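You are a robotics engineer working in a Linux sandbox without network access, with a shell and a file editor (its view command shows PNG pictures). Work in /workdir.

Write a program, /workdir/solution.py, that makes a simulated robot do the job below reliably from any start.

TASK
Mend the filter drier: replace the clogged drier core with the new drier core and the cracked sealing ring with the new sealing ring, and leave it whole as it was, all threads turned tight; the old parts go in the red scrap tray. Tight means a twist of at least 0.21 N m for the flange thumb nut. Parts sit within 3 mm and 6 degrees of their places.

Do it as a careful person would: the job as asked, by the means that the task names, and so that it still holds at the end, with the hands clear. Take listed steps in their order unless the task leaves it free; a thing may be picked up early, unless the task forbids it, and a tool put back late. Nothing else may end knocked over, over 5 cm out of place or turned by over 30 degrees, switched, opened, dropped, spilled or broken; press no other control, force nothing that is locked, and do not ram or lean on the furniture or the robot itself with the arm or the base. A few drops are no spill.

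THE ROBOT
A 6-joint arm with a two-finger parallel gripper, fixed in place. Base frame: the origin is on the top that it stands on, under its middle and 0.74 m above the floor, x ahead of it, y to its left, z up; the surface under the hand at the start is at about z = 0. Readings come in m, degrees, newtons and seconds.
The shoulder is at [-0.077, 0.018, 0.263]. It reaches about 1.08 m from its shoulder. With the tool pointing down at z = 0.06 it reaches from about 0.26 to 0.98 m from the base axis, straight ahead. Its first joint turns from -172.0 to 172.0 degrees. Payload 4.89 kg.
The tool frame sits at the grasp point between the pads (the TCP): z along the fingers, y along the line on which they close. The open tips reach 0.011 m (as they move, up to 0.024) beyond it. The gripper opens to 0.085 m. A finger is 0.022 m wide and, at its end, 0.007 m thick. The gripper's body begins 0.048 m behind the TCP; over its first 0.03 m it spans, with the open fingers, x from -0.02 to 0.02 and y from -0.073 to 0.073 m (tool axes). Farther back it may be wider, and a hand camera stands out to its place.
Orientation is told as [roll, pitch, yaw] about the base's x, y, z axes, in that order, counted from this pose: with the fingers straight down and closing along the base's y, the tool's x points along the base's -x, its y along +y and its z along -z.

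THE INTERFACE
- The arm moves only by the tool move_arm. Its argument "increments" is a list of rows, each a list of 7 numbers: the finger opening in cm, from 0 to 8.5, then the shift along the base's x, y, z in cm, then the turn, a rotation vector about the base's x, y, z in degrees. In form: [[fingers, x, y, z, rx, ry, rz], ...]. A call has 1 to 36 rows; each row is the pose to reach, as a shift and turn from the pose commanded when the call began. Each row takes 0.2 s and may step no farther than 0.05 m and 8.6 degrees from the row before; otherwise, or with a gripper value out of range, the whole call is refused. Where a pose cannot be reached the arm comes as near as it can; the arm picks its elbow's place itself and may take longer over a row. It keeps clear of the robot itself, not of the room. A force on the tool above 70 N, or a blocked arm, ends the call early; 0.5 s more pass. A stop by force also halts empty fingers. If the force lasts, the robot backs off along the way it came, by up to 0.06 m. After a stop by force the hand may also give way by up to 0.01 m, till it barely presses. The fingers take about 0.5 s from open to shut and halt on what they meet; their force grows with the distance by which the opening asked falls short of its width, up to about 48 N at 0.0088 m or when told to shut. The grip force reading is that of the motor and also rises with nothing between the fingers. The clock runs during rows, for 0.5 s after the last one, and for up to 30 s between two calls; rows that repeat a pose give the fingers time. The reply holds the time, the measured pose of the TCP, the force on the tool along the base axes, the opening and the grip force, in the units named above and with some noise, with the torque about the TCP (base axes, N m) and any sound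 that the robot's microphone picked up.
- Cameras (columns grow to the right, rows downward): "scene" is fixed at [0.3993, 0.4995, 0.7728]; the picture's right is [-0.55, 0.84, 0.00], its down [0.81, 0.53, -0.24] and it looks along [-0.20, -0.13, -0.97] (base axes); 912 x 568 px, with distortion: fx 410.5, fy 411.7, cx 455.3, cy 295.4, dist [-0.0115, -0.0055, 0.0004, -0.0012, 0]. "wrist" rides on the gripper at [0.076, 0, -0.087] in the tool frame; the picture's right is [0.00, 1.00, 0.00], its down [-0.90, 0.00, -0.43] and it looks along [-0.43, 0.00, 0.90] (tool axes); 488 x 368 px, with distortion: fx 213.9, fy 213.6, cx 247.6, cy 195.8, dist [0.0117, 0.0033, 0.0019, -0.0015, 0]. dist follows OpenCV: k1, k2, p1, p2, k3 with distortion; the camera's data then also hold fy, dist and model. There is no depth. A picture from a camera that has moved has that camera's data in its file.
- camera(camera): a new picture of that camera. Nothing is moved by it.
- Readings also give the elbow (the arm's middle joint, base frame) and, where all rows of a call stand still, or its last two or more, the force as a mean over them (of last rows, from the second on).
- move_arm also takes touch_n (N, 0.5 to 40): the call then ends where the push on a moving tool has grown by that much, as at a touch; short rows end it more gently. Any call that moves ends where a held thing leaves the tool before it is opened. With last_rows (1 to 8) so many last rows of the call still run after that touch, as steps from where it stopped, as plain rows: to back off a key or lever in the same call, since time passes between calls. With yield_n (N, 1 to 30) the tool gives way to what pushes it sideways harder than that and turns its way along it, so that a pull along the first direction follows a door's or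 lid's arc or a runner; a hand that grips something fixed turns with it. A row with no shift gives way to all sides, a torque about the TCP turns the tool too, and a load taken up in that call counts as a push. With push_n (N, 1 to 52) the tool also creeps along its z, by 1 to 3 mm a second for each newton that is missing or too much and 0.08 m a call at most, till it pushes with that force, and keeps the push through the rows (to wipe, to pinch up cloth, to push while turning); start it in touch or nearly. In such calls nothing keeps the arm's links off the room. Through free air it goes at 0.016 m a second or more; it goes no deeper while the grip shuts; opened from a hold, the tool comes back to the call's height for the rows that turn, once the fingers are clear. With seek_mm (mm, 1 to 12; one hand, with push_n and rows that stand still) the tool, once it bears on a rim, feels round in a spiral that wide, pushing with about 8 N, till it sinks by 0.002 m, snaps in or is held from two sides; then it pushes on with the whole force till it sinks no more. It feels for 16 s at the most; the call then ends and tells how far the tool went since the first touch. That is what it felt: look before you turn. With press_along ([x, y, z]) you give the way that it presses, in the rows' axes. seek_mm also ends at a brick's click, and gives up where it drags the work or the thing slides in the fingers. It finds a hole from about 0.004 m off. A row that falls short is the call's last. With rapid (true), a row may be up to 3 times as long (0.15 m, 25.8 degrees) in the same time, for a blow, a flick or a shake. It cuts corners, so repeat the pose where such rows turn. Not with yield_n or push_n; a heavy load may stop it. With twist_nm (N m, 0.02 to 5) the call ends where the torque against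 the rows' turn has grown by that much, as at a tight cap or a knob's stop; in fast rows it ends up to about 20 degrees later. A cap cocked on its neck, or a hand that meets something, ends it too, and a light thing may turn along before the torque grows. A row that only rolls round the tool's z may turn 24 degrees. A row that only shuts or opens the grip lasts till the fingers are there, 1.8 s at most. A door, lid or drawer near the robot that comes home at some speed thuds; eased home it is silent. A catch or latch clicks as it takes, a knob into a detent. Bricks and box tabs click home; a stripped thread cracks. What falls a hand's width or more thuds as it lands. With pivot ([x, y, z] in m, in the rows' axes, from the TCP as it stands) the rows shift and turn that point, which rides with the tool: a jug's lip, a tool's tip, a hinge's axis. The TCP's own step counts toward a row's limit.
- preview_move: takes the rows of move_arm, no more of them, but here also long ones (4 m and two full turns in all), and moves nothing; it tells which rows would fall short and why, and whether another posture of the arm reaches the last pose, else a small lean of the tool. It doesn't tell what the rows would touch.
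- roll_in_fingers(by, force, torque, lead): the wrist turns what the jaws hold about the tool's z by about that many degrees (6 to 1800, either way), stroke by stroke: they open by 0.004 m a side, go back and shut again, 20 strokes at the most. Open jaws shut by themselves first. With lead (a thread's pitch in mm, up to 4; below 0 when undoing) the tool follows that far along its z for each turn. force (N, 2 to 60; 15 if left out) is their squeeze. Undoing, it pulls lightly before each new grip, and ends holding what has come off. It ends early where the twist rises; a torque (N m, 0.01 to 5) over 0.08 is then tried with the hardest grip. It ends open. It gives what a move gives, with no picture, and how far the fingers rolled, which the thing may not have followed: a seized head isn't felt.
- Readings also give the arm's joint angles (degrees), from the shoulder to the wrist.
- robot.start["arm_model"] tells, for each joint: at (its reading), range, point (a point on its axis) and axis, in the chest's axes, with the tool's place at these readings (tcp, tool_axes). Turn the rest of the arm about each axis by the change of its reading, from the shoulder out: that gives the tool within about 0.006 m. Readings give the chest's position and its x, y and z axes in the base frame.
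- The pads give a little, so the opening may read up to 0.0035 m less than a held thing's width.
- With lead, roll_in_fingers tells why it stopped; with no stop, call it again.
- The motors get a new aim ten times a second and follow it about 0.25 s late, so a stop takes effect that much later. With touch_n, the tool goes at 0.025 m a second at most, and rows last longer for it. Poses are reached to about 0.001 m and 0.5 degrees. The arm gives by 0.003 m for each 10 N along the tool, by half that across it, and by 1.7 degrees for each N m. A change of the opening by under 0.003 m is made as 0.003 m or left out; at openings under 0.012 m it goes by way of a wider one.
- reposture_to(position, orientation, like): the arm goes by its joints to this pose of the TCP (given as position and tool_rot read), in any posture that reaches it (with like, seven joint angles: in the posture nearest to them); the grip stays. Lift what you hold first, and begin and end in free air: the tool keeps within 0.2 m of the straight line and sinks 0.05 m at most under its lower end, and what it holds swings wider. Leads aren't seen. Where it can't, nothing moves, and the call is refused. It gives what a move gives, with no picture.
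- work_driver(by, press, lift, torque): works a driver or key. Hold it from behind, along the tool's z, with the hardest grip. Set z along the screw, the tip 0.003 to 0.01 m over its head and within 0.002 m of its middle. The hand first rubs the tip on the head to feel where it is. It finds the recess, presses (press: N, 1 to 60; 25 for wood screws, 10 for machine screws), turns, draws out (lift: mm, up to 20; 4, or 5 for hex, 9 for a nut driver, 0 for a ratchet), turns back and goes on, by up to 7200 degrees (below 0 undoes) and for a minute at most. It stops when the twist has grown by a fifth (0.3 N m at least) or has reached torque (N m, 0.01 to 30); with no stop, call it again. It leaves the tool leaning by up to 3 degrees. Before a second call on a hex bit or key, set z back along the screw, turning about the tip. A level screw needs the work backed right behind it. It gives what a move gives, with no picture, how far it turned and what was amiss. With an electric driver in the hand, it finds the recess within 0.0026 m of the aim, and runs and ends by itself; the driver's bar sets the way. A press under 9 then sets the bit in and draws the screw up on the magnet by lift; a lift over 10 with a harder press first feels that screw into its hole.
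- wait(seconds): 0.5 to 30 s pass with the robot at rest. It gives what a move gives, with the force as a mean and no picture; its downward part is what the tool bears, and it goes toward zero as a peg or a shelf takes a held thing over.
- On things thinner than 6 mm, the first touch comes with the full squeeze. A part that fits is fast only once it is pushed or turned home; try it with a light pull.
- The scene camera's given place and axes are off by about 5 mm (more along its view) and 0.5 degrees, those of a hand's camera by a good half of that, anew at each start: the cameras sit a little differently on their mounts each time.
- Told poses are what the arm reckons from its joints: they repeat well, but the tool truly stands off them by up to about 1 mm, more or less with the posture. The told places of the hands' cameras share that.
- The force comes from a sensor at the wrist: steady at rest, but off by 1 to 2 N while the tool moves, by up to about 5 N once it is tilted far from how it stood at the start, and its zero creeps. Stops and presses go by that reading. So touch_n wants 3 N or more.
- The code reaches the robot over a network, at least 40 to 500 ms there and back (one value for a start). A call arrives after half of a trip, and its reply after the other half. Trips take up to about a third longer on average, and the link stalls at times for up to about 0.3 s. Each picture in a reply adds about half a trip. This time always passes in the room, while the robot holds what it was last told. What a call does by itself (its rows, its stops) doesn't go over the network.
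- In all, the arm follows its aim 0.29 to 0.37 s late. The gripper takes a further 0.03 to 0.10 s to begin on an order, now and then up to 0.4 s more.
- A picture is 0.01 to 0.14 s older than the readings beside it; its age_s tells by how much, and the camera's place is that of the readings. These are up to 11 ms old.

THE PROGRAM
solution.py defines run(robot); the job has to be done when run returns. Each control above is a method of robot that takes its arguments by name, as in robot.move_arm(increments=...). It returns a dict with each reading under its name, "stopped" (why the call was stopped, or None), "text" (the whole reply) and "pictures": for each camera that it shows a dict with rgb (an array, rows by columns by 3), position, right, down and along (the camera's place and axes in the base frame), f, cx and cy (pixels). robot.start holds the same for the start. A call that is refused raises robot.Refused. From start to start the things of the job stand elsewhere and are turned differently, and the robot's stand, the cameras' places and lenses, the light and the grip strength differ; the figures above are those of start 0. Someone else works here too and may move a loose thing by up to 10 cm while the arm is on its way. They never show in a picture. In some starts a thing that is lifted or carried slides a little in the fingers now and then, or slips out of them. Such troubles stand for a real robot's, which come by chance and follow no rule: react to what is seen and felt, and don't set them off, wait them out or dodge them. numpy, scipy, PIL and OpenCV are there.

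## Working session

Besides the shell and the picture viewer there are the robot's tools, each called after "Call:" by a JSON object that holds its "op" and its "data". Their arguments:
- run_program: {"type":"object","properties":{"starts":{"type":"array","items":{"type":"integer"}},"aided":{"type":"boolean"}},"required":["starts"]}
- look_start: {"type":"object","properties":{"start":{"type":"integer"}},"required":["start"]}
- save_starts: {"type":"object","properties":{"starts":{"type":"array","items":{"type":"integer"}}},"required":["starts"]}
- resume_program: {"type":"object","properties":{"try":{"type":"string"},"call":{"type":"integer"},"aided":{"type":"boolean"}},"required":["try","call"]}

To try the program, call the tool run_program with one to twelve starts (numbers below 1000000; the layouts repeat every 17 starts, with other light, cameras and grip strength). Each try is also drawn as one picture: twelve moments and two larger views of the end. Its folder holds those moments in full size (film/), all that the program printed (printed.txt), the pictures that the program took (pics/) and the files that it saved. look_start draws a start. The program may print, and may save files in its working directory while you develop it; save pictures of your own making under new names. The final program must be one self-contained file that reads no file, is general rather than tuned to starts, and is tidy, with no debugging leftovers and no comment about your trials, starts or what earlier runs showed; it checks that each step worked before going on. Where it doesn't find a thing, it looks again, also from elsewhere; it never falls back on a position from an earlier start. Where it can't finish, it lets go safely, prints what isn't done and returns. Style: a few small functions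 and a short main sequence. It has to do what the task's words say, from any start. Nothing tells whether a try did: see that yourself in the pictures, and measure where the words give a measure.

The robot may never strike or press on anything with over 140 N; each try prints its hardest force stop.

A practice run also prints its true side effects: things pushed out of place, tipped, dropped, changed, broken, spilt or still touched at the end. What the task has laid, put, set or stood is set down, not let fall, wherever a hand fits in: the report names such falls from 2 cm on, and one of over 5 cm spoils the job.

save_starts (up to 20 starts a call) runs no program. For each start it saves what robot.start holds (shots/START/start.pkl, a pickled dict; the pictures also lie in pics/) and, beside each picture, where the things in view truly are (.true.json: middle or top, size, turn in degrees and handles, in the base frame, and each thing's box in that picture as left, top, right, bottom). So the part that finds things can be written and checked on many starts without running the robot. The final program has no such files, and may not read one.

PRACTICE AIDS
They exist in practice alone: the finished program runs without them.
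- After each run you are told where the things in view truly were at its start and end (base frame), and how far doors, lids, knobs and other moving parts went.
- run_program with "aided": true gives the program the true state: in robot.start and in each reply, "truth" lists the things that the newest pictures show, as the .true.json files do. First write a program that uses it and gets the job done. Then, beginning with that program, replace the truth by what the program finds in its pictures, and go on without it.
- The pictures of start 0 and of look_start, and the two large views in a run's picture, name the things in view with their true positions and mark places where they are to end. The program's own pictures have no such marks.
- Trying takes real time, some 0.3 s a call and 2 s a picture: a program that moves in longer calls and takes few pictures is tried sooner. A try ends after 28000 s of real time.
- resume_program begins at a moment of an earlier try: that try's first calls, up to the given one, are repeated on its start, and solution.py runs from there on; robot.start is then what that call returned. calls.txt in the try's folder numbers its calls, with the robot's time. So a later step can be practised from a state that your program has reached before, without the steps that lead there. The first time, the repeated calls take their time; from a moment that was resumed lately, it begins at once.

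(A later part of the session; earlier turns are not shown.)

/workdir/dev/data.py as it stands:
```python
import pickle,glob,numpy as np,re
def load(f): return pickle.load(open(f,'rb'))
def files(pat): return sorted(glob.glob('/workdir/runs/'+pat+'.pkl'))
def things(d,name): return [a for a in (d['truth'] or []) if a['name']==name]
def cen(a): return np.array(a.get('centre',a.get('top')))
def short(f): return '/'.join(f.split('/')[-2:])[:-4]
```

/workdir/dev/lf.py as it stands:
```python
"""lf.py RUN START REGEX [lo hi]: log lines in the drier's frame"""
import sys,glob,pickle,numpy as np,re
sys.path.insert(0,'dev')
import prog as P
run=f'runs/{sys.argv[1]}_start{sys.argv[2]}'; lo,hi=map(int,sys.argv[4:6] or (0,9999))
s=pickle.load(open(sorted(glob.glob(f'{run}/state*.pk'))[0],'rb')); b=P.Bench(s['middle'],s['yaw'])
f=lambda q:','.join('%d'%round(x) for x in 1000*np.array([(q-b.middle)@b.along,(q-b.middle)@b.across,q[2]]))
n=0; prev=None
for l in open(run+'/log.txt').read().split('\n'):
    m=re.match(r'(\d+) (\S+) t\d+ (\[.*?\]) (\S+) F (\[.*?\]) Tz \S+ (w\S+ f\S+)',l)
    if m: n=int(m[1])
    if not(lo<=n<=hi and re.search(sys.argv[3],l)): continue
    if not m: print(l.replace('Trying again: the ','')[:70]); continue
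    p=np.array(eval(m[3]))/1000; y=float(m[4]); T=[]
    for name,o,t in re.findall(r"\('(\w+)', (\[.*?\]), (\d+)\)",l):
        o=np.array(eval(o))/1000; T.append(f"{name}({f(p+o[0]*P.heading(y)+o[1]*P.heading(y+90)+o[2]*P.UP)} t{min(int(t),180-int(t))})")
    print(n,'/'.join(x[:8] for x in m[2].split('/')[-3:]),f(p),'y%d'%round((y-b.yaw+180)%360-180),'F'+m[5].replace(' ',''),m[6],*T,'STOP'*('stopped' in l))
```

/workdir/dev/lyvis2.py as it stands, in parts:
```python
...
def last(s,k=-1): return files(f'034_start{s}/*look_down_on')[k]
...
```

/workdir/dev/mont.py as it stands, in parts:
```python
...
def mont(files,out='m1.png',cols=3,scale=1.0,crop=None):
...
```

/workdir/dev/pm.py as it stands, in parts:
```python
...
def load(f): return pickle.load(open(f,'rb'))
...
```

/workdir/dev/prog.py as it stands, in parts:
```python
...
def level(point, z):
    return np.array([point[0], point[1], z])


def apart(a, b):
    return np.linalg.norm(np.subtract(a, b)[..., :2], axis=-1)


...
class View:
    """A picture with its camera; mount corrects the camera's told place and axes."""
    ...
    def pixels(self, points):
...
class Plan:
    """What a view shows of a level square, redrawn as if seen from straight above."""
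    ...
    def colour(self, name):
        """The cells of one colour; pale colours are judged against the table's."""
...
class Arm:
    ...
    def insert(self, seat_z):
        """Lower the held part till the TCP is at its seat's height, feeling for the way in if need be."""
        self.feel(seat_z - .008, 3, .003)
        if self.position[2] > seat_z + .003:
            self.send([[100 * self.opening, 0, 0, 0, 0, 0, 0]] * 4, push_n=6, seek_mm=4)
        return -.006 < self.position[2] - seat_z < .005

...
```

```bash
cd /workdir && ls runs/081_start3002/pics | head -4; cat runs/081_start3002/pics/$(ls runs/081_start3002/pics | grep wrist.json | sed -n 5p) | head -c 400; echo; cat dev/check.py | head -30; cat dev/mont.py
```

```text
000_scene.json
000_scene.png
000_wrist.json
000_wrist.png
{"position": [0.16, -0.5923, 0.2866], "right": [0.0003, 1.0, -0.0009], "down": [0.9043, 0.0001, 0.4269], "along": [0.4269, -0.0009, -0.9043], "f": 213.9, "cx": 247.6, "cy": 195.8, "fy": 213.6, "dist": [0.0117, 0.0033, 0.0019, -0.0015, 0], "model": "radial", "age_s": 0.128}
import sys; sys.path.insert(0,'/workdir/dev')
from data import *; import os
for r in sorted(glob.glob(f'/workdir/runs/{sys.argv[1]}_*')):
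    L=open(r+'/log.txt').read().split('\n'); tw=[]; z=None
    for i,l in enumerate(L):
        if 'tighten' in l and ' Tz ' in l:
            t=float(l.split(' Tz ')[1].split()[0])
            if '/settle' in l or (z is None): z=t
            if l.split()[1].endswith('tighten') and not L[i+1].split()[1].endswith('tighten'): tw.append(round(t,2))
    st=load(sorted(glob.glob(r+'/state_*.pk'))[0]); out={}; first={}
    for f in sorted(glob.glob(r+'/p*.pkl')):
        for a in load(f)['truth'] or []:
            if a['name'] in('new sealing ring','new drier core','drier shell'): out[a['name']]=a; first.setdefault(a['name'],a)
    m=np.array(first['drier shell']['centre']) if first else 0
    snd=set(re.findall(r"sound[^']*",'\n'.join(L)))
    print(r[-12:],'twist',tw,[(k.split()[-1],np.round((np.array(a['centre'])-m*[1,1,0])*1000).astype(int).tolist(),a['tilt']) for k,a in out.items()],snd or '')
import sys,cv2,numpy as np
def mont(files,out='m1.png',cols=3,scale=1.0,crop=None):
    ims=[]
    for f in files:
        im=cv2.imread(f) if isinstance(f,str) else f
        if crop: im=im[crop[1]:crop[3],crop[0]:crop[2]]
        im=cv2.resize(im,None,fx=scale,fy=scale,interpolation=cv2.INTER_CUBIC if scale>1 else cv2.INTER_AREA)
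        if isinstance(f,str): cv2.putText(im,f.split('/')[-1][:-4],(5,18),0,0.6,(0,0,255),2)
        ims.append(im)
    h=max(i.shape[0] for i in ims); w=max(i.shape[1] for i in ims)
    ims=[cv2.copyMakeBorder(i,0,h-i.shape[0],0,w-i.shape[1],cv2.BORDER_CONSTANT) for i in ims]
    while len(ims)%cols: ims.append(ims[0]*0)
    cv2.imwrite(out,np.vstack([np.hstack(ims[i:i+cols]) for i in range(0,len(ims),cols)]))
if __name__=='__main__':
    mont(sys.argv[3:],cols=int(sys.argv[1]),scale=float(sys.argv[2]))
```

View /workdir/runs/081_start3002/film.png

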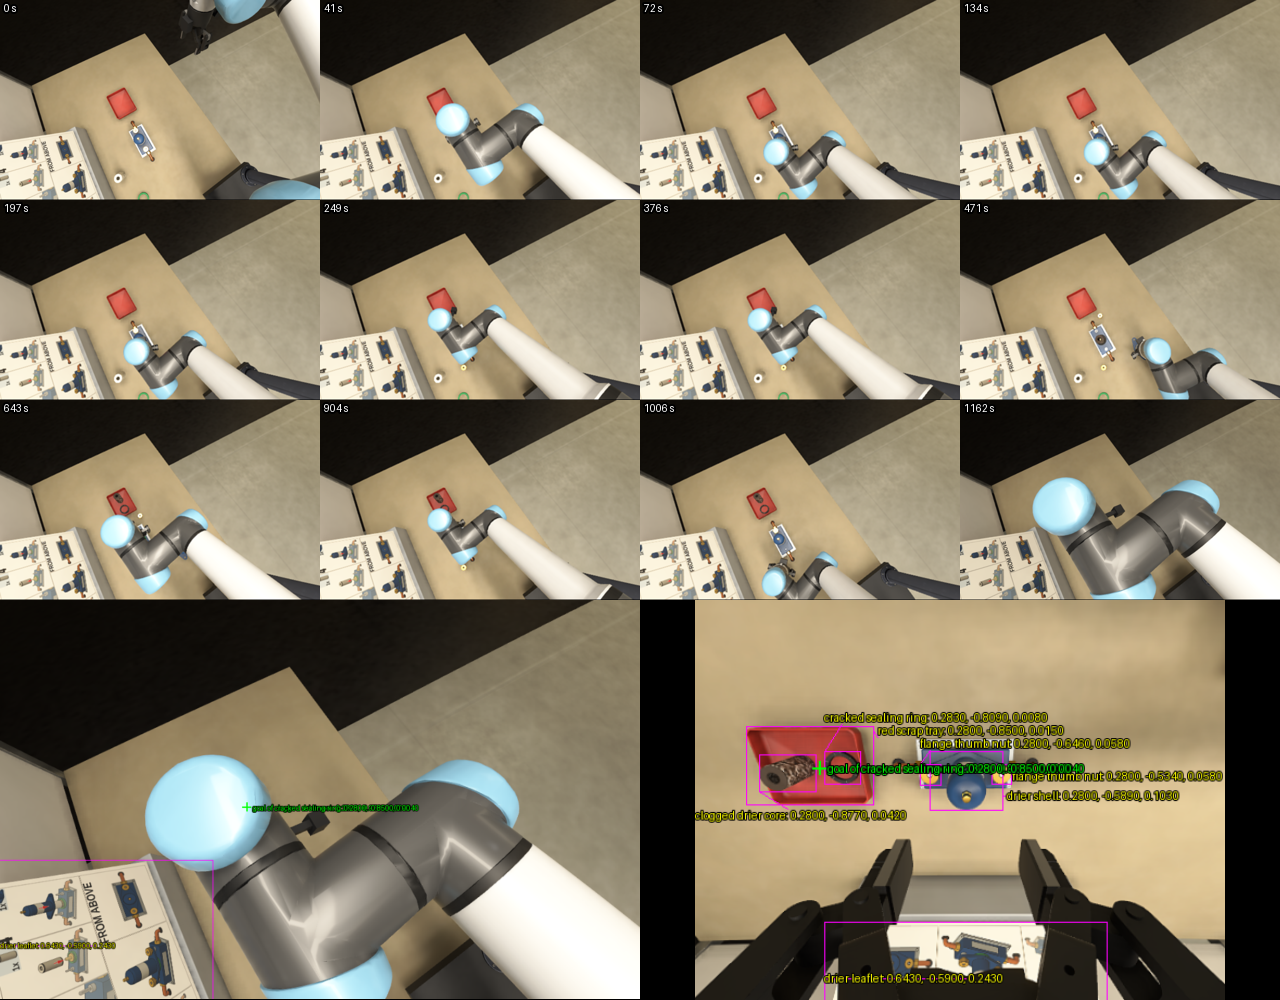

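```bash
cd /workdir && cat > dev/seated.py <<'E'
"""seated.py RUN: the last picture of each try in which the new core stands bare on the drier"""
import sys,glob,json,cv2,numpy as np
sys.path.insert(0,'dev'); import prog as P; from mont import mont
ims=[]
for r in sorted(glob.glob(f'runs/{sys.argv[1]}_*')):
    V=[]
    for f in sorted(glob.glob(r+'/pics/*wrist.json')):
        d={k:np.array(v) if isinstance(v,list) else v for k,v in json.load(open(f)).items()}; d['rgb']=cv2.imread(f[:-4]+'png')[:,:,::-1]; V.append(P.View(d))
    cal=[v.eye for v in V if abs(v.eye[2]-.287)<.004][:4]; m=P.level(np.mean(cal,0),0); best=None
    for v in V:
        if P.Plan(v,m+.04*P.UP,.035,.001).colour('green').mean()>.04 and P.Plan(v,m+.121*P.UP,.015,.001).colour('white').mean()>.4: best=v
    c,w=np.int32(best.pixels(m+.06*P.UP)); im=cv2.resize(np.uint8(best.rgb[max(w-35,0):w+35,c-50:c+50,::-1]),(300,210),interpolation=cv2.INTER_CUBIC)
    cv2.putText(im,r[-4:],(5,18),0,.6,(0,0,255),2); ims.append(im)
mont(ims,'m1.png',4)
E
python3 dev/seated.py 081
```

```text
(no output)
```

View /workdir/m1.png

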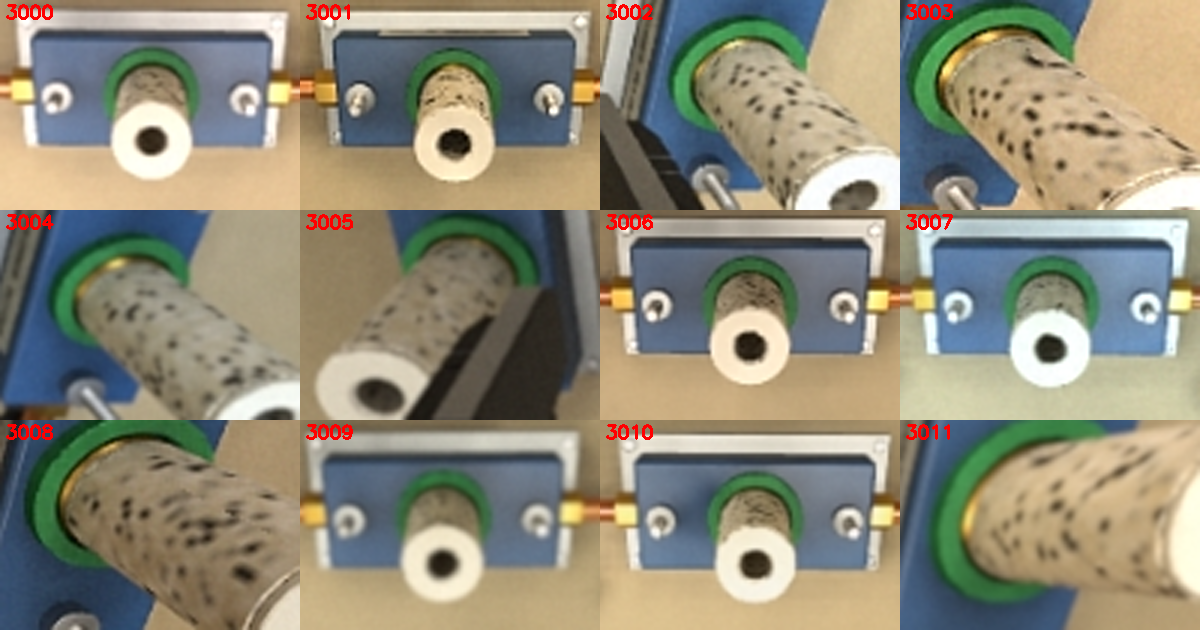

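```bash
cd /workdir && cat src/a_head.py src/b_see.py src/c_arm.py src/d_job.py | cmp - solution.py && echo clean && grep -nE 'open\(|pickle|truth|harness|TEST' solution.py; md5sum solution.py; cp solution.py dev/final_081.py; python3 dev/check.py 072 2>&1 | cut -c1-150
```

```text
clean
f281df5ef78b89b3a95567d9ecb9564e  solution.py
072_start550 twist [0.41, 0.38] [('core', [0, 0, 84], 0), ('ring', [0, 0, 40], 0), ('shell', [0, 0, 103], 0)] 
072_start551 twist [0.42, 0.39] [('core', [0, 0, 84], 0), ('ring', [0, 0, 40], 0), ('shell', [1, 0, 103], 0)] 
072_start552 twist [0.4, 0.45] [('core', [0, 0, 84], 0), ('ring', [1, 0, 40], 0), ('shell', [1, 0, 103], 0)] 
072_start553 twist [] [('core', [0, 0, 84], 0), ('ring', [0, 0, 40], 0), ('shell', [0, -1, 103], 0)] 
072_start554 twist [0.72, 0.37] [('core', [1, 0, 84], 0), ('ring', [1, 0, 40], 0), ('shell', [1, 1, 103], 0)] 
072_start555 twist [0.41, 0.37] [('core', [1, 0, 84], 0), ('ring', [0, 0, 40], 0), ('shell', [1, 0, 103], 0)] 
072_start556 twist [0.35, 0.45] [('core', [0, -1, 84], 0), ('ring', [0, 1, 40], 0), ('shell', [0, 0, 103], 0)] 
072_start557 twist [0.38, 0.35] [('core', [-9, 195, 38], 0), ('ring', [-101, 55, 4], 180), ('shell', [-160, 170, 59], 0)] 
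072_start558 twist [0.36, 0.4] [('core', [1, 0, 84], 0), ('ring', [0, 0, 40], 0), ('shell', [0, 0, 103], 0)] 
072_start559 twist [0.43, 0.39] [('core', [0, 0, 84], 0), ('ring', [0, 0, 40], 0), ('shell', [1, 0, 103], 0)] 
072_start560 twist [0.36, 0.41] [('core', [0, 0, 84], 0), ('ring', [0, 0, 40], 0), ('shell', [0, -1, 103], 0)] 
072_start561 twist [0.41, 0.4] [('core', [0, -1, 84], 0), ('ring', [0, -1, 40], 0), ('shell', [0, -1, 103], 0)] 
```

Call:
{"op": "run_program", "data": {"starts": [3012,3013,3014,3015,3016,3017,3018,3019,3020,3021,3022,3023]}}

```text
start 3012: the program ran to its end; ended at 1257 s after 381 calls; force stops 0; side effects: none; picture: runs/082_start3012/film.png
truly, at the start (base frame, m): new drier core middle [0.524, 0.031, 0.038], turned 130.0 degrees; new sealing ring middle [0.391, -0.194, 0.004], turned -51.0 degrees; drier shell middle [0.615, -0.219, 0.103], turned -45.0 degrees; flange thumb nut middle [0.576, -0.179, 0.058], turned -45.0 degrees; flange thumb nut middle [0.655, -0.259, 0.058], turned -45.0 degrees; scrap top [0.799, -0.403, 0.004], turned -45.0 degrees; drier leaflet middle [0.872, 0.038, 0.243], turned -45.0 degrees
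truly, at the end (base frame, m): drier shell middle [0.615, -0.22, 0.103], turned -45.0 degrees; flange thumb nut middle [0.576, -0.179, 0.058], turned 116.0 degrees; flange thumb nut middle [0.655, -0.259, 0.058], turned -7.0 degrees; clogged drier core middle [0.827, -0.431, 0.042], turned -45.0 degrees; cracked sealing ring middle [0.772, -0.376, 0.008], turned -154.0 degrees; scrap top [0.799, -0.403, 0.004], turned -45.0 degrees; drier leaflet middle [0.872, 0.038, 0.243], turned -45.0 degrees; red scrap tray middle [0.799, -0.403, 0.015], turned -45.0 degrees
Trying again: the cracked ring slipped.
Trying again: the cracked ring had to be put right.
Trying again: the cracked ring has moved.
Trying again: the cracked ring was not gripped.
Done: the drier is mended and the old parts are in the tray.

start 3013: the program ran to its end; ended at 1042 s after 290 calls; force stops 0; side effects: none; picture: runs/082_start3013/film.png
truly, at the start (base frame, m): new drier core middle [0.558, -0.041, 0.038], turned 5.0 degrees; new sealing ring middle [0.541, -0.275, 0.004], turned 27.0 degrees; drier shell middle [0.615, -0.219, 0.103], turned -45.0 degrees; flange thumb nut middle [0.576, -0.179, 0.058], turned -45.0 degrees; flange thumb nut middle [0.655, -0.259, 0.058], turned -45.0 degrees; cracked sealing ring middle [0.615, -0.219, 0.04], turned -45.0 degrees; scrap top [0.799, -0.403, 0.004], turned -45.0 degrees
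truly, at the end (base frame, m): drier shell middle [0.614, -0.219, 0.103], turned -45.0 degrees; flange thumb nut middle [0.576, -0.179, 0.058], turned 150.0 degrees; flange thumb nut middle [0.655, -0.259, 0.058], turned 74.0 degrees; clogged drier core middle [0.826, -0.429, 0.042], turned -45.0 degrees; cracked sealing ring middle [0.774, -0.377, 0.008], turned -45.0 degrees; scrap top [0.799, -0.403, 0.004], turned -45.0 degrees; drier leaflet middle [0.872, 0.038, 0.243], turned -45.0 degrees; red scrap tray middle [0.799, -0.403, 0.015], turned -45.0 degrees
Done: the drier is mended and the old parts are in the tray.

start 3014: the program ran to its end; ended at 1060 s after 325 calls; force stops 0; side effects: none; picture: runs/082_start3014/film.png
truly, at the start (base frame, m): new drier core middle [0.245, 0.713, 0.038], turned 121.0 degrees; new sealing ring middle [0.357, 0.615, 0.004], turned 154.0 degrees; drier shell middle [0.17, 0.59, 0.103], turned 90.0 degrees; flange thumb nut middle [0.17, 0.534, 0.058], turned 90.0 degrees; flange thumb nut middle [0.17, 0.646, 0.058], turned 90.0 degrees; scrap top [0.17, 0.85, 0.004], turned 90.0 degrees; drier leaflet middle [-0.194, 0.59, 0.243], turned 90.0 degrees
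truly, at the end (base frame, m): drier shell middle [0.17, 0.591, 0.103], turned 90.0 degrees; flange thumb nut middle [0.17, 0.534, 0.058], turned -31.0 degrees; flange thumb nut middle [0.17, 0.646, 0.058], turned -37.0 degrees; clogged drier core middle [0.168, 0.888, 0.042], turned 90.0 degrees; cracked sealing ring middle [0.169, 0.81, 0.008], turned 90.0 degrees; scrap top [0.17, 0.85, 0.004], turned 90.0 degrees; drier leaflet middle [-0.194, 0.59, 0.243], turned 90.0 degrees; red scrap tray middle [0.17, 0.85, 0.015], turned 90.0 degrees
Done: the drier is mended and the old parts are in the tray.

start 3015: the program ran to its end; ended at 956 s after 285 calls; force stops 0; side effects: none; picture: runs/082_start3015/film.png
truly, at the start (base frame, m): new drier core middle [0.167, -0.403, 0.038], turned 62.0 degrees; new sealing ring middle [0.36, -0.432, 0.004], turned -55.0 degrees; drier shell middle [0.28, -0.59, 0.103], turned -90.0 degrees; flange thumb nut middle [0.28, -0.534, 0.058], turned -90.0 degrees; flange thumb nut middle [0.28, -0.646, 0.058], turned -90.0 degrees; scrap top [0.28, -0.85, 0.004], turned -90.0 degrees; drier leaflet middle [0.644, -0.59, 0.243], turned -90.0 degrees; red scrap tray middle [0.28, -0.85, 0.015], turned -90.0 degrees
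truly, at the end (base frame, m): drier shell middle [0.28, -0.591, 0.103], turned -90.0 degrees; flange thumb nut middle [0.28, -0.534, 0.058], turned -30.0 degrees; flange thumb nut middle [0.28, -0.646, 0.058], turned 3.0 degrees; clogged drier core middle [0.28, -0.877, 0.042], turned -89.0 degrees; cracked sealing ring middle [0.279, -0.809, 0.008], turned -90.0 degrees; scrap top [0.28, -0.85, 0.004], turned -90.0 degrees; drier leaflet middle [0.644, -0.59, 0.243], turned -90.0 degrees; red scrap tray middle [0.28, -0.85, 0.015], turned -90.0 degrees
Done: the drier is mended and the old parts are in the tray.

start 3016: the program ran to its end; ended at 1520 s after 452 calls; force stops 0; side effects: none; picture: runs/082_start3016/film.png
truly, at the start (base frame, m): new drier core middle [0.535, 0.033, 0.038], turned 52.0 degrees; new sealing ring middle [0.346, -0.185, 0.004], turned -106.0 degrees; drier shell middle [0.615, -0.219, 0.103], turned -45.0 degrees; flange thumb nut middle [0.576, -0.179, 0.058], turned -45.0 degrees; flange thumb nut middle [0.655, -0.259, 0.058], turned -45.0 degrees; scrap top [0.799, -0.403, 0.004], turned -45.0 degrees
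truly, at the end (base frame, m): drier shell middle [0.616, -0.22, 0.103], turned -44.0 degrees; flange thumb nut middle [0.576, -0.179, 0.058], turned -75.0 degrees; flange thumb nut middle [0.655, -0.259, 0.058], turned 125.0 degrees; clogged drier core middle [0.825, -0.429, 0.042], turned -45.0 degrees; cracked sealing ring middle [0.772, -0.375, 0.008], turned -45.0 degrees; scrap top [0.799, -0.403, 0.004], turned -45.0 degrees; drier leaflet middle [0.87, 0.04, 0.243], turned -45.0 degrees; red scrap tray middle [0.799, -0.403, 0.015], turned -45.0 degrees
Trying again: the thumb nut slipped.
Trying again: the lying thumb nut slipped.
Trying again: the thumb nut slipped.
Trying again: the thumb nut had to be put right.
Done: the drier is mended and the old parts are in the tray.

start 3017: the program ran to its end; ended at 961 s after 302 calls; force stops 0; side effects: none; picture: runs/082_start3017/film.png
truly, at the start (base frame, m): new drier core middle [0.299, 0.362, 0.038], turned 174.0 degrees; new sealing ring middle [0.071, 0.396, 0.004], turned -91.0 degrees; drier shell middle [0.22, 0.54, 0.103], turned 90.0 degrees; flange thumb nut middle [0.22, 0.484, 0.058], turned 90.0 degrees; flange thumb nut middle [0.22, 0.596, 0.058], turned 90.0 degrees; scrap top [0.22, 0.8, 0.004], turned 90.0 degrees; drier leaflet middle [-0.14, 0.542, 0.243], turned 92.0 degrees
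truly, at the end (base frame, m): drier shell middle [0.22, 0.54, 0.103], turned 90.0 degrees; flange thumb nut middle [0.22, 0.484, 0.058], turned -77.0 degrees; flange thumb nut middle [0.22, 0.596, 0.058], turned -114.0 degrees; clogged drier core middle [0.218, 0.835, 0.042], turned 90.0 degrees; cracked sealing ring middle [0.222, 0.761, 0.008], turned 90.0 degrees; scrap top [0.22, 0.8, 0.004], turned 90.0 degrees; drier leaflet middle [-0.14, 0.542, 0.243], turned 92.0 degrees; red scrap tray middle [0.22, 0.8, 0.015], turned 90.0 degrees
Trying again: the shell has moved.
Done: the drier is mended and the old parts are in the tray.

start 3018: the program ran to its end; ended at 1324 s after 411 calls; force stops 0; side effects: none; picture: runs/082_start3018/film.png
truly, at the start (base frame, m): new drier core middle [0.3, -0.419, 0.038], turned 22.0 degrees; new sealing ring middle [0.306, -0.302, 0.004], turned -102.0 degrees; drier shell middle [0.28, -0.59, 0.103], turned -90.0 degrees; flange thumb nut middle [0.28, -0.534, 0.058], turned -90.0 degrees; flange thumb nut middle [0.28, -0.646, 0.058], turned -90.0 degrees; scrap top [0.28, -0.85, 0.004], turned -90.0 degrees
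truly, at the end (base frame, m): drier shell middle [0.28, -0.591, 0.103], turned 90.0 degrees; flange thumb nut middle [0.28, -0.534, 0.058], turned -110.0 degrees; flange thumb nut middle [0.28, -0.646, 0.058], turned -6.0 degrees; clogged drier core middle [0.282, -0.876, 0.042], turned -90.0 degrees; cracked sealing ring middle [0.282, -0.809, 0.008], turned -90.0 degrees; scrap top [0.28, -0.85, 0.004], turned -90.0 degrees; drier leaflet middle [0.644, -0.59, 0.243], turned -90.0 degrees; red scrap tray middle [0.28, -0.85, 0.015], turned -90.0 degrees
Trying again: the thumb nut slipped.
Trying again: the shell slipped.
Trying again: the new ring slipped.
Trying again: the new ring does not come off.
Trying again: the new ring had to be put right.
Trying again: the shell had to be put right.
Done: the drier is mended and the old parts are in the tray.

start 3019: the program ran to its end; ended at 1069 s after 316 calls; force stops 0; side effects: none; picture: runs/082_start3019/film.png
truly, at the start (base frame, m): new drier core middle [0.46, -0.487, 0.038], turned 164.0 degrees; new sealing ring middle [0.414, -0.334, 0.004], turned -111.0 degrees; drier shell middle [0.28, -0.59, 0.103], turned -90.0 degrees; flange thumb nut middle [0.28, -0.534, 0.058], turned -90.0 degrees; flange thumb nut middle [0.28, -0.646, 0.058], turned -90.0 degrees; scrap top [0.28, -0.85, 0.004], turned -90.0 degrees
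truly, at the end (base frame, m): drier shell middle [0.281, -0.59, 0.103], turned -90.0 degrees; flange thumb nut middle [0.28, -0.534, 0.058], turned 104.0 degrees; flange thumb nut middle [0.28, -0.646, 0.058], turned -68.0 degrees; clogged drier core middle [0.282, -0.877, 0.042], turned -90.0 degrees; cracked sealing ring middle [0.282, -0.812, 0.008], turned -90.0 degrees; scrap top [0.28, -0.85, 0.004], turned -90.0 degrees; drier leaflet middle [0.644, -0.59, 0.243], turned -90.0 degrees; red scrap tray middle [0.28, -0.85, 0.015], turned -90.0 degrees
Trying again: the shell slipped.
Done: the drier is mended and the old parts are in the tray.

start 3020: the program ran to its end; ended at 1283 s after 428 calls; force stops 0; side effects: none; picture: runs/082_start3020/film.png
truly, at the start (base frame, m): new drier core middle [0.449, 0.035, 0.038], turned -163.0 degrees; new sealing ring middle [0.517, -0.395, 0.004], turned 1.0 degrees; drier shell middle [0.615, -0.219, 0.103], turned -45.0 degrees; flange thumb nut middle [0.576, -0.179, 0.058], turned -45.0 degrees; flange thumb nut middle [0.655, -0.259, 0.058], turned -45.0 degrees; cracked sealing ring middle [0.615, -0.219, 0.04], turned -45.0 degrees; scrap top [0.799, -0.403, 0.004], turned -45.0 degrees
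truly, at the end (base frame, m): new sealing ring middle [0.615, -0.22, 0.04], turned 3.0 degrees; drier shell middle [0.615, -0.22, 0.103], turned -45.0 degrees; flange thumb nut middle [0.576, -0.179, 0.058], turned 152.0 degrees; flange thumb nut middle [0.655, -0.259, 0.058], turned -139.0 degrees; clogged drier core middle [0.827, -0.43, 0.042], turned -45.0 degrees; cracked sealing ring middle [0.774, -0.376, 0.008], turned -45.0 degrees; scrap top [0.799, -0.403, 0.004], turned -45.0 degrees; drier leaflet middle [0.872, 0.038, 0.243], turned -45.0 degrees; red scrap tray middle [0.799, -0.403, 0.015], turned -45.0 degrees
Trying again: the thumb nut slipped.
Trying again: the new core slipped.
Trying again: the new core had to be put right.
Trying again: the new core has shifted in the fingers.
Trying again: the thumb nut had to be put right.
Done: the drier is mended and the old parts are in the tray.

start 3021: the program ran to its end; ended at 970 s after 293 calls; force stops 0; side effects: none; picture: runs/082_start3021/film.png
truly, at the start (base frame, m): new drier core middle [0.012, 0.477, 0.038], turned -160.0 degrees; new sealing ring middle [0.291, 0.524, 0.004], turned 2.0 degrees; drier shell middle [0.17, 0.54, 0.103], turned 90.0 degrees; flange thumb nut middle [0.17, 0.484, 0.058], turned 90.0 degrees; flange thumb nut middle [0.17, 0.596, 0.058], turned 90.0 degrees; scrap top [0.17, 0.8, 0.004], turned 90.0 degrees; drier leaflet middle [-0.194, 0.54, 0.243], turned 90.0 degrees
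truly, at the end (base frame, m): drier shell middle [0.17, 0.541, 0.103], turned 90.0 degrees; flange thumb nut middle [0.17, 0.484, 0.058], turned -76.0 degrees; flange thumb nut middle [0.17, 0.596, 0.058], turned -63.0 degrees; clogged drier core middle [0.171, 0.839, 0.042], turned 90.0 degrees; cracked sealing ring middle [0.168, 0.76, 0.008], turned 90.0 degrees; scrap top [0.17, 0.8, 0.004], turned 90.0 degrees; drier leaflet middle [-0.194, 0.54, 0.243], turned 90.0 degrees; red scrap tray middle [0.17, 0.8, 0.015], turned 90.0 degrees
Done: the drier is mended and the old parts are in the tray.

start 3022: the program ran to its end; ended at 992 s after 284 calls; force stops 0; side effects: none; picture: runs/082_start3022/film.png
truly, at the start (base frame, m): new drier core middle [0.271, -0.395, 0.038], turned -151.0 degrees; new sealing ring middle [0.111, -0.59, 0.004], turned 174.0 degrees; drier shell middle [0.28, -0.59, 0.103], turned -90.0 degrees; flange thumb nut middle [0.28, -0.534, 0.058], turned -90.0 degrees; flange thumb nut middle [0.28, -0.646, 0.058], turned -90.0 degrees; scrap top [0.28, -0.85, 0.004], turned -90.0 degrees; drier leaflet middle [0.644, -0.59, 0.243], turned -90.0 degrees
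truly, at the end (base frame, m): drier shell middle [0.28, -0.589, 0.103], turned -90.0 degrees; flange thumb nut middle [0.28, -0.534, 0.058], turned 12.0 degrees; flange thumb nut middle [0.28, -0.646, 0.058], turned 85.0 degrees; clogged drier core middle [0.281, -0.877, 0.042], turned -89.0 degrees; cracked sealing ring middle [0.28, -0.809, 0.008], turned -90.0 degrees; scrap top [0.28, -0.85, 0.004], turned -90.0 degrees; drier leaflet middle [0.644, -0.59, 0.243], turned -90.0 degrees; red scrap tray middle [0.28, -0.85, 0.015], turned -90.0 degrees
Done: the drier is mended and the old parts are in the tray.

start 3023: the program ran to its end; ended at 916 s after 281 calls; force stops 0; side effects: none; picture: runs/082_start3023/film.png
truly, at the start (base frame, m): new drier core middle [0.266, 0.396, 0.038], turned 37.0 degrees; new sealing ring middle [0.169, 0.33, 0.004], turned -84.0 degrees; drier shell middle [0.17, 0.49, 0.103], turned 90.0 degrees; flange thumb nut middle [0.17, 0.434, 0.058], turned 90.0 degrees; flange thumb nut middle [0.17, 0.546, 0.058], turned 90.0 degrees; scrap top [0.17, 0.75, 0.004], turned 90.0 degrees
truly, at the end (base frame, m): drier shell middle [0.17, 0.49, 0.103], turned 90.0 degrees; flange thumb nut middle [0.17, 0.434, 0.058], turned -138.0 degrees; flange thumb nut middle [0.17, 0.546, 0.058], turned -69.0 degrees; clogged drier core middle [0.168, 0.789, 0.042], turned 90.0 degrees; cracked sealing ring middle [0.167, 0.711, 0.008], turned 90.0 degrees; scrap top [0.17, 0.75, 0.004], turned 90.0 degrees; red scrap tray middle [0.17, 0.75, 0.015], turned 90.0 degrees
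Done: the drier is mended and the old parts are in the tray.
```

```bash
cd /workdir && ls runs/072_start557/p*.pkl | tail -1; grep -c SHOT runs/072_start557/log.txt; ls runs/072_start557/p*.pkl | wc -l; python3 dev/lf.py 072 557 'fit_(ring|core).*(release|seen_at/f)' | tail -4 | cut -c1-120; python3 dev/seated.py 082; python3 - <<'E'
import sys,glob,json,cv2,numpy as np
sys.path.insert(0,'dev'); import prog as P; from mont import mont
V=[]
for f in sorted(glob.glob('runs/082_start3018/pics/*wrist.json')):
    d={k:np.array(v) if isinstance(v,list) else v for k,v in json.load(open(f)).items()}; d['rgb']=cv2.imread(f[:-4]+'png')[:,:,::-1]; V.append(P.View(d))
m=np.array([.28,-.59,.09]); S=[v for v in V if abs(v.eye[2]-.417)<.004]; last=S[-1]
first=next(v for v in S if P.apart(v.eye,last.eye)<.005); ims=[]
cal=[v for v in V if abs(v.eye[2]-.287)<.004][:4]; cal=[v for v in cal if P.apart(v.eye,m)>.1]
for n,v in zip(('start','end','start, side A','start, side B'),[first,last]+cal):
    c,w=np.int32(v.pixels(m)); k=60 if v.eye[2]>.4 else 84
    im=cv2.resize(np.uint8(v.rgb[w-k*2//3:w+k*2//3,c-k:c+k,::-1]),(540,360),interpolation=cv2.INTER_CUBIC); cv2.putText(im,n,(5,20),0,.7,(0,0,255),2); ims.append(im)
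mont(ims,'m2.png',2)
E
```

```text
runs/072_start557/p363_survey.pkl
48
48
228 fit_ring/release/fingers 0,-22,84 y0 F[-2,0,1] w13.5 f0 
231 fit_ring/seen_at/fingers 0,0,110 y0 F[0,0,0] w65.1 f0 
250 fit_core/release/fingers 0,0,102 y0 F[0,0,0] w59.7 f0 
252 fit_core/seen_at/fingers 0,0,187 y0 F[1,1,-1] w64.8 f0 
```

View /workdir/m1.png

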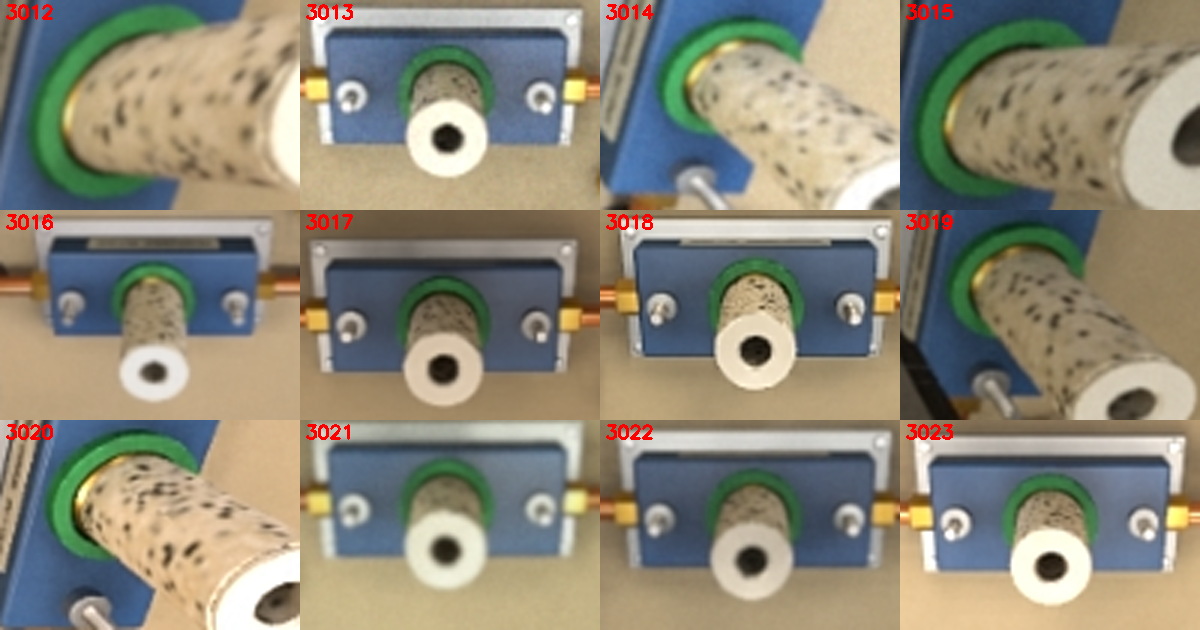

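View /workdir/m2.png

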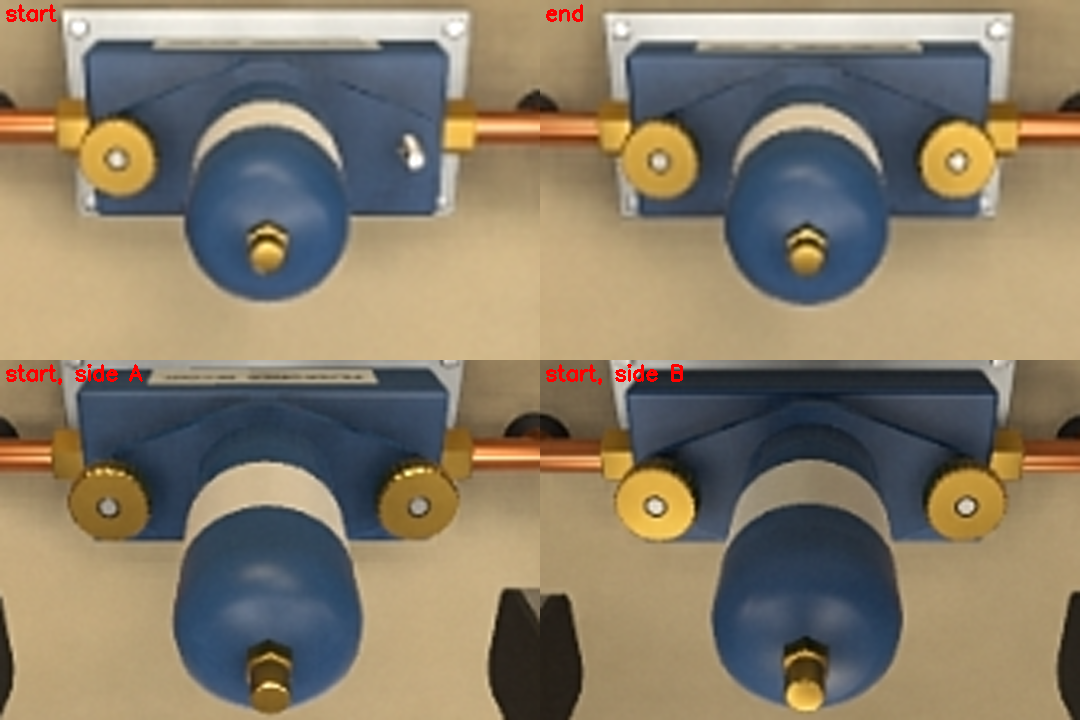

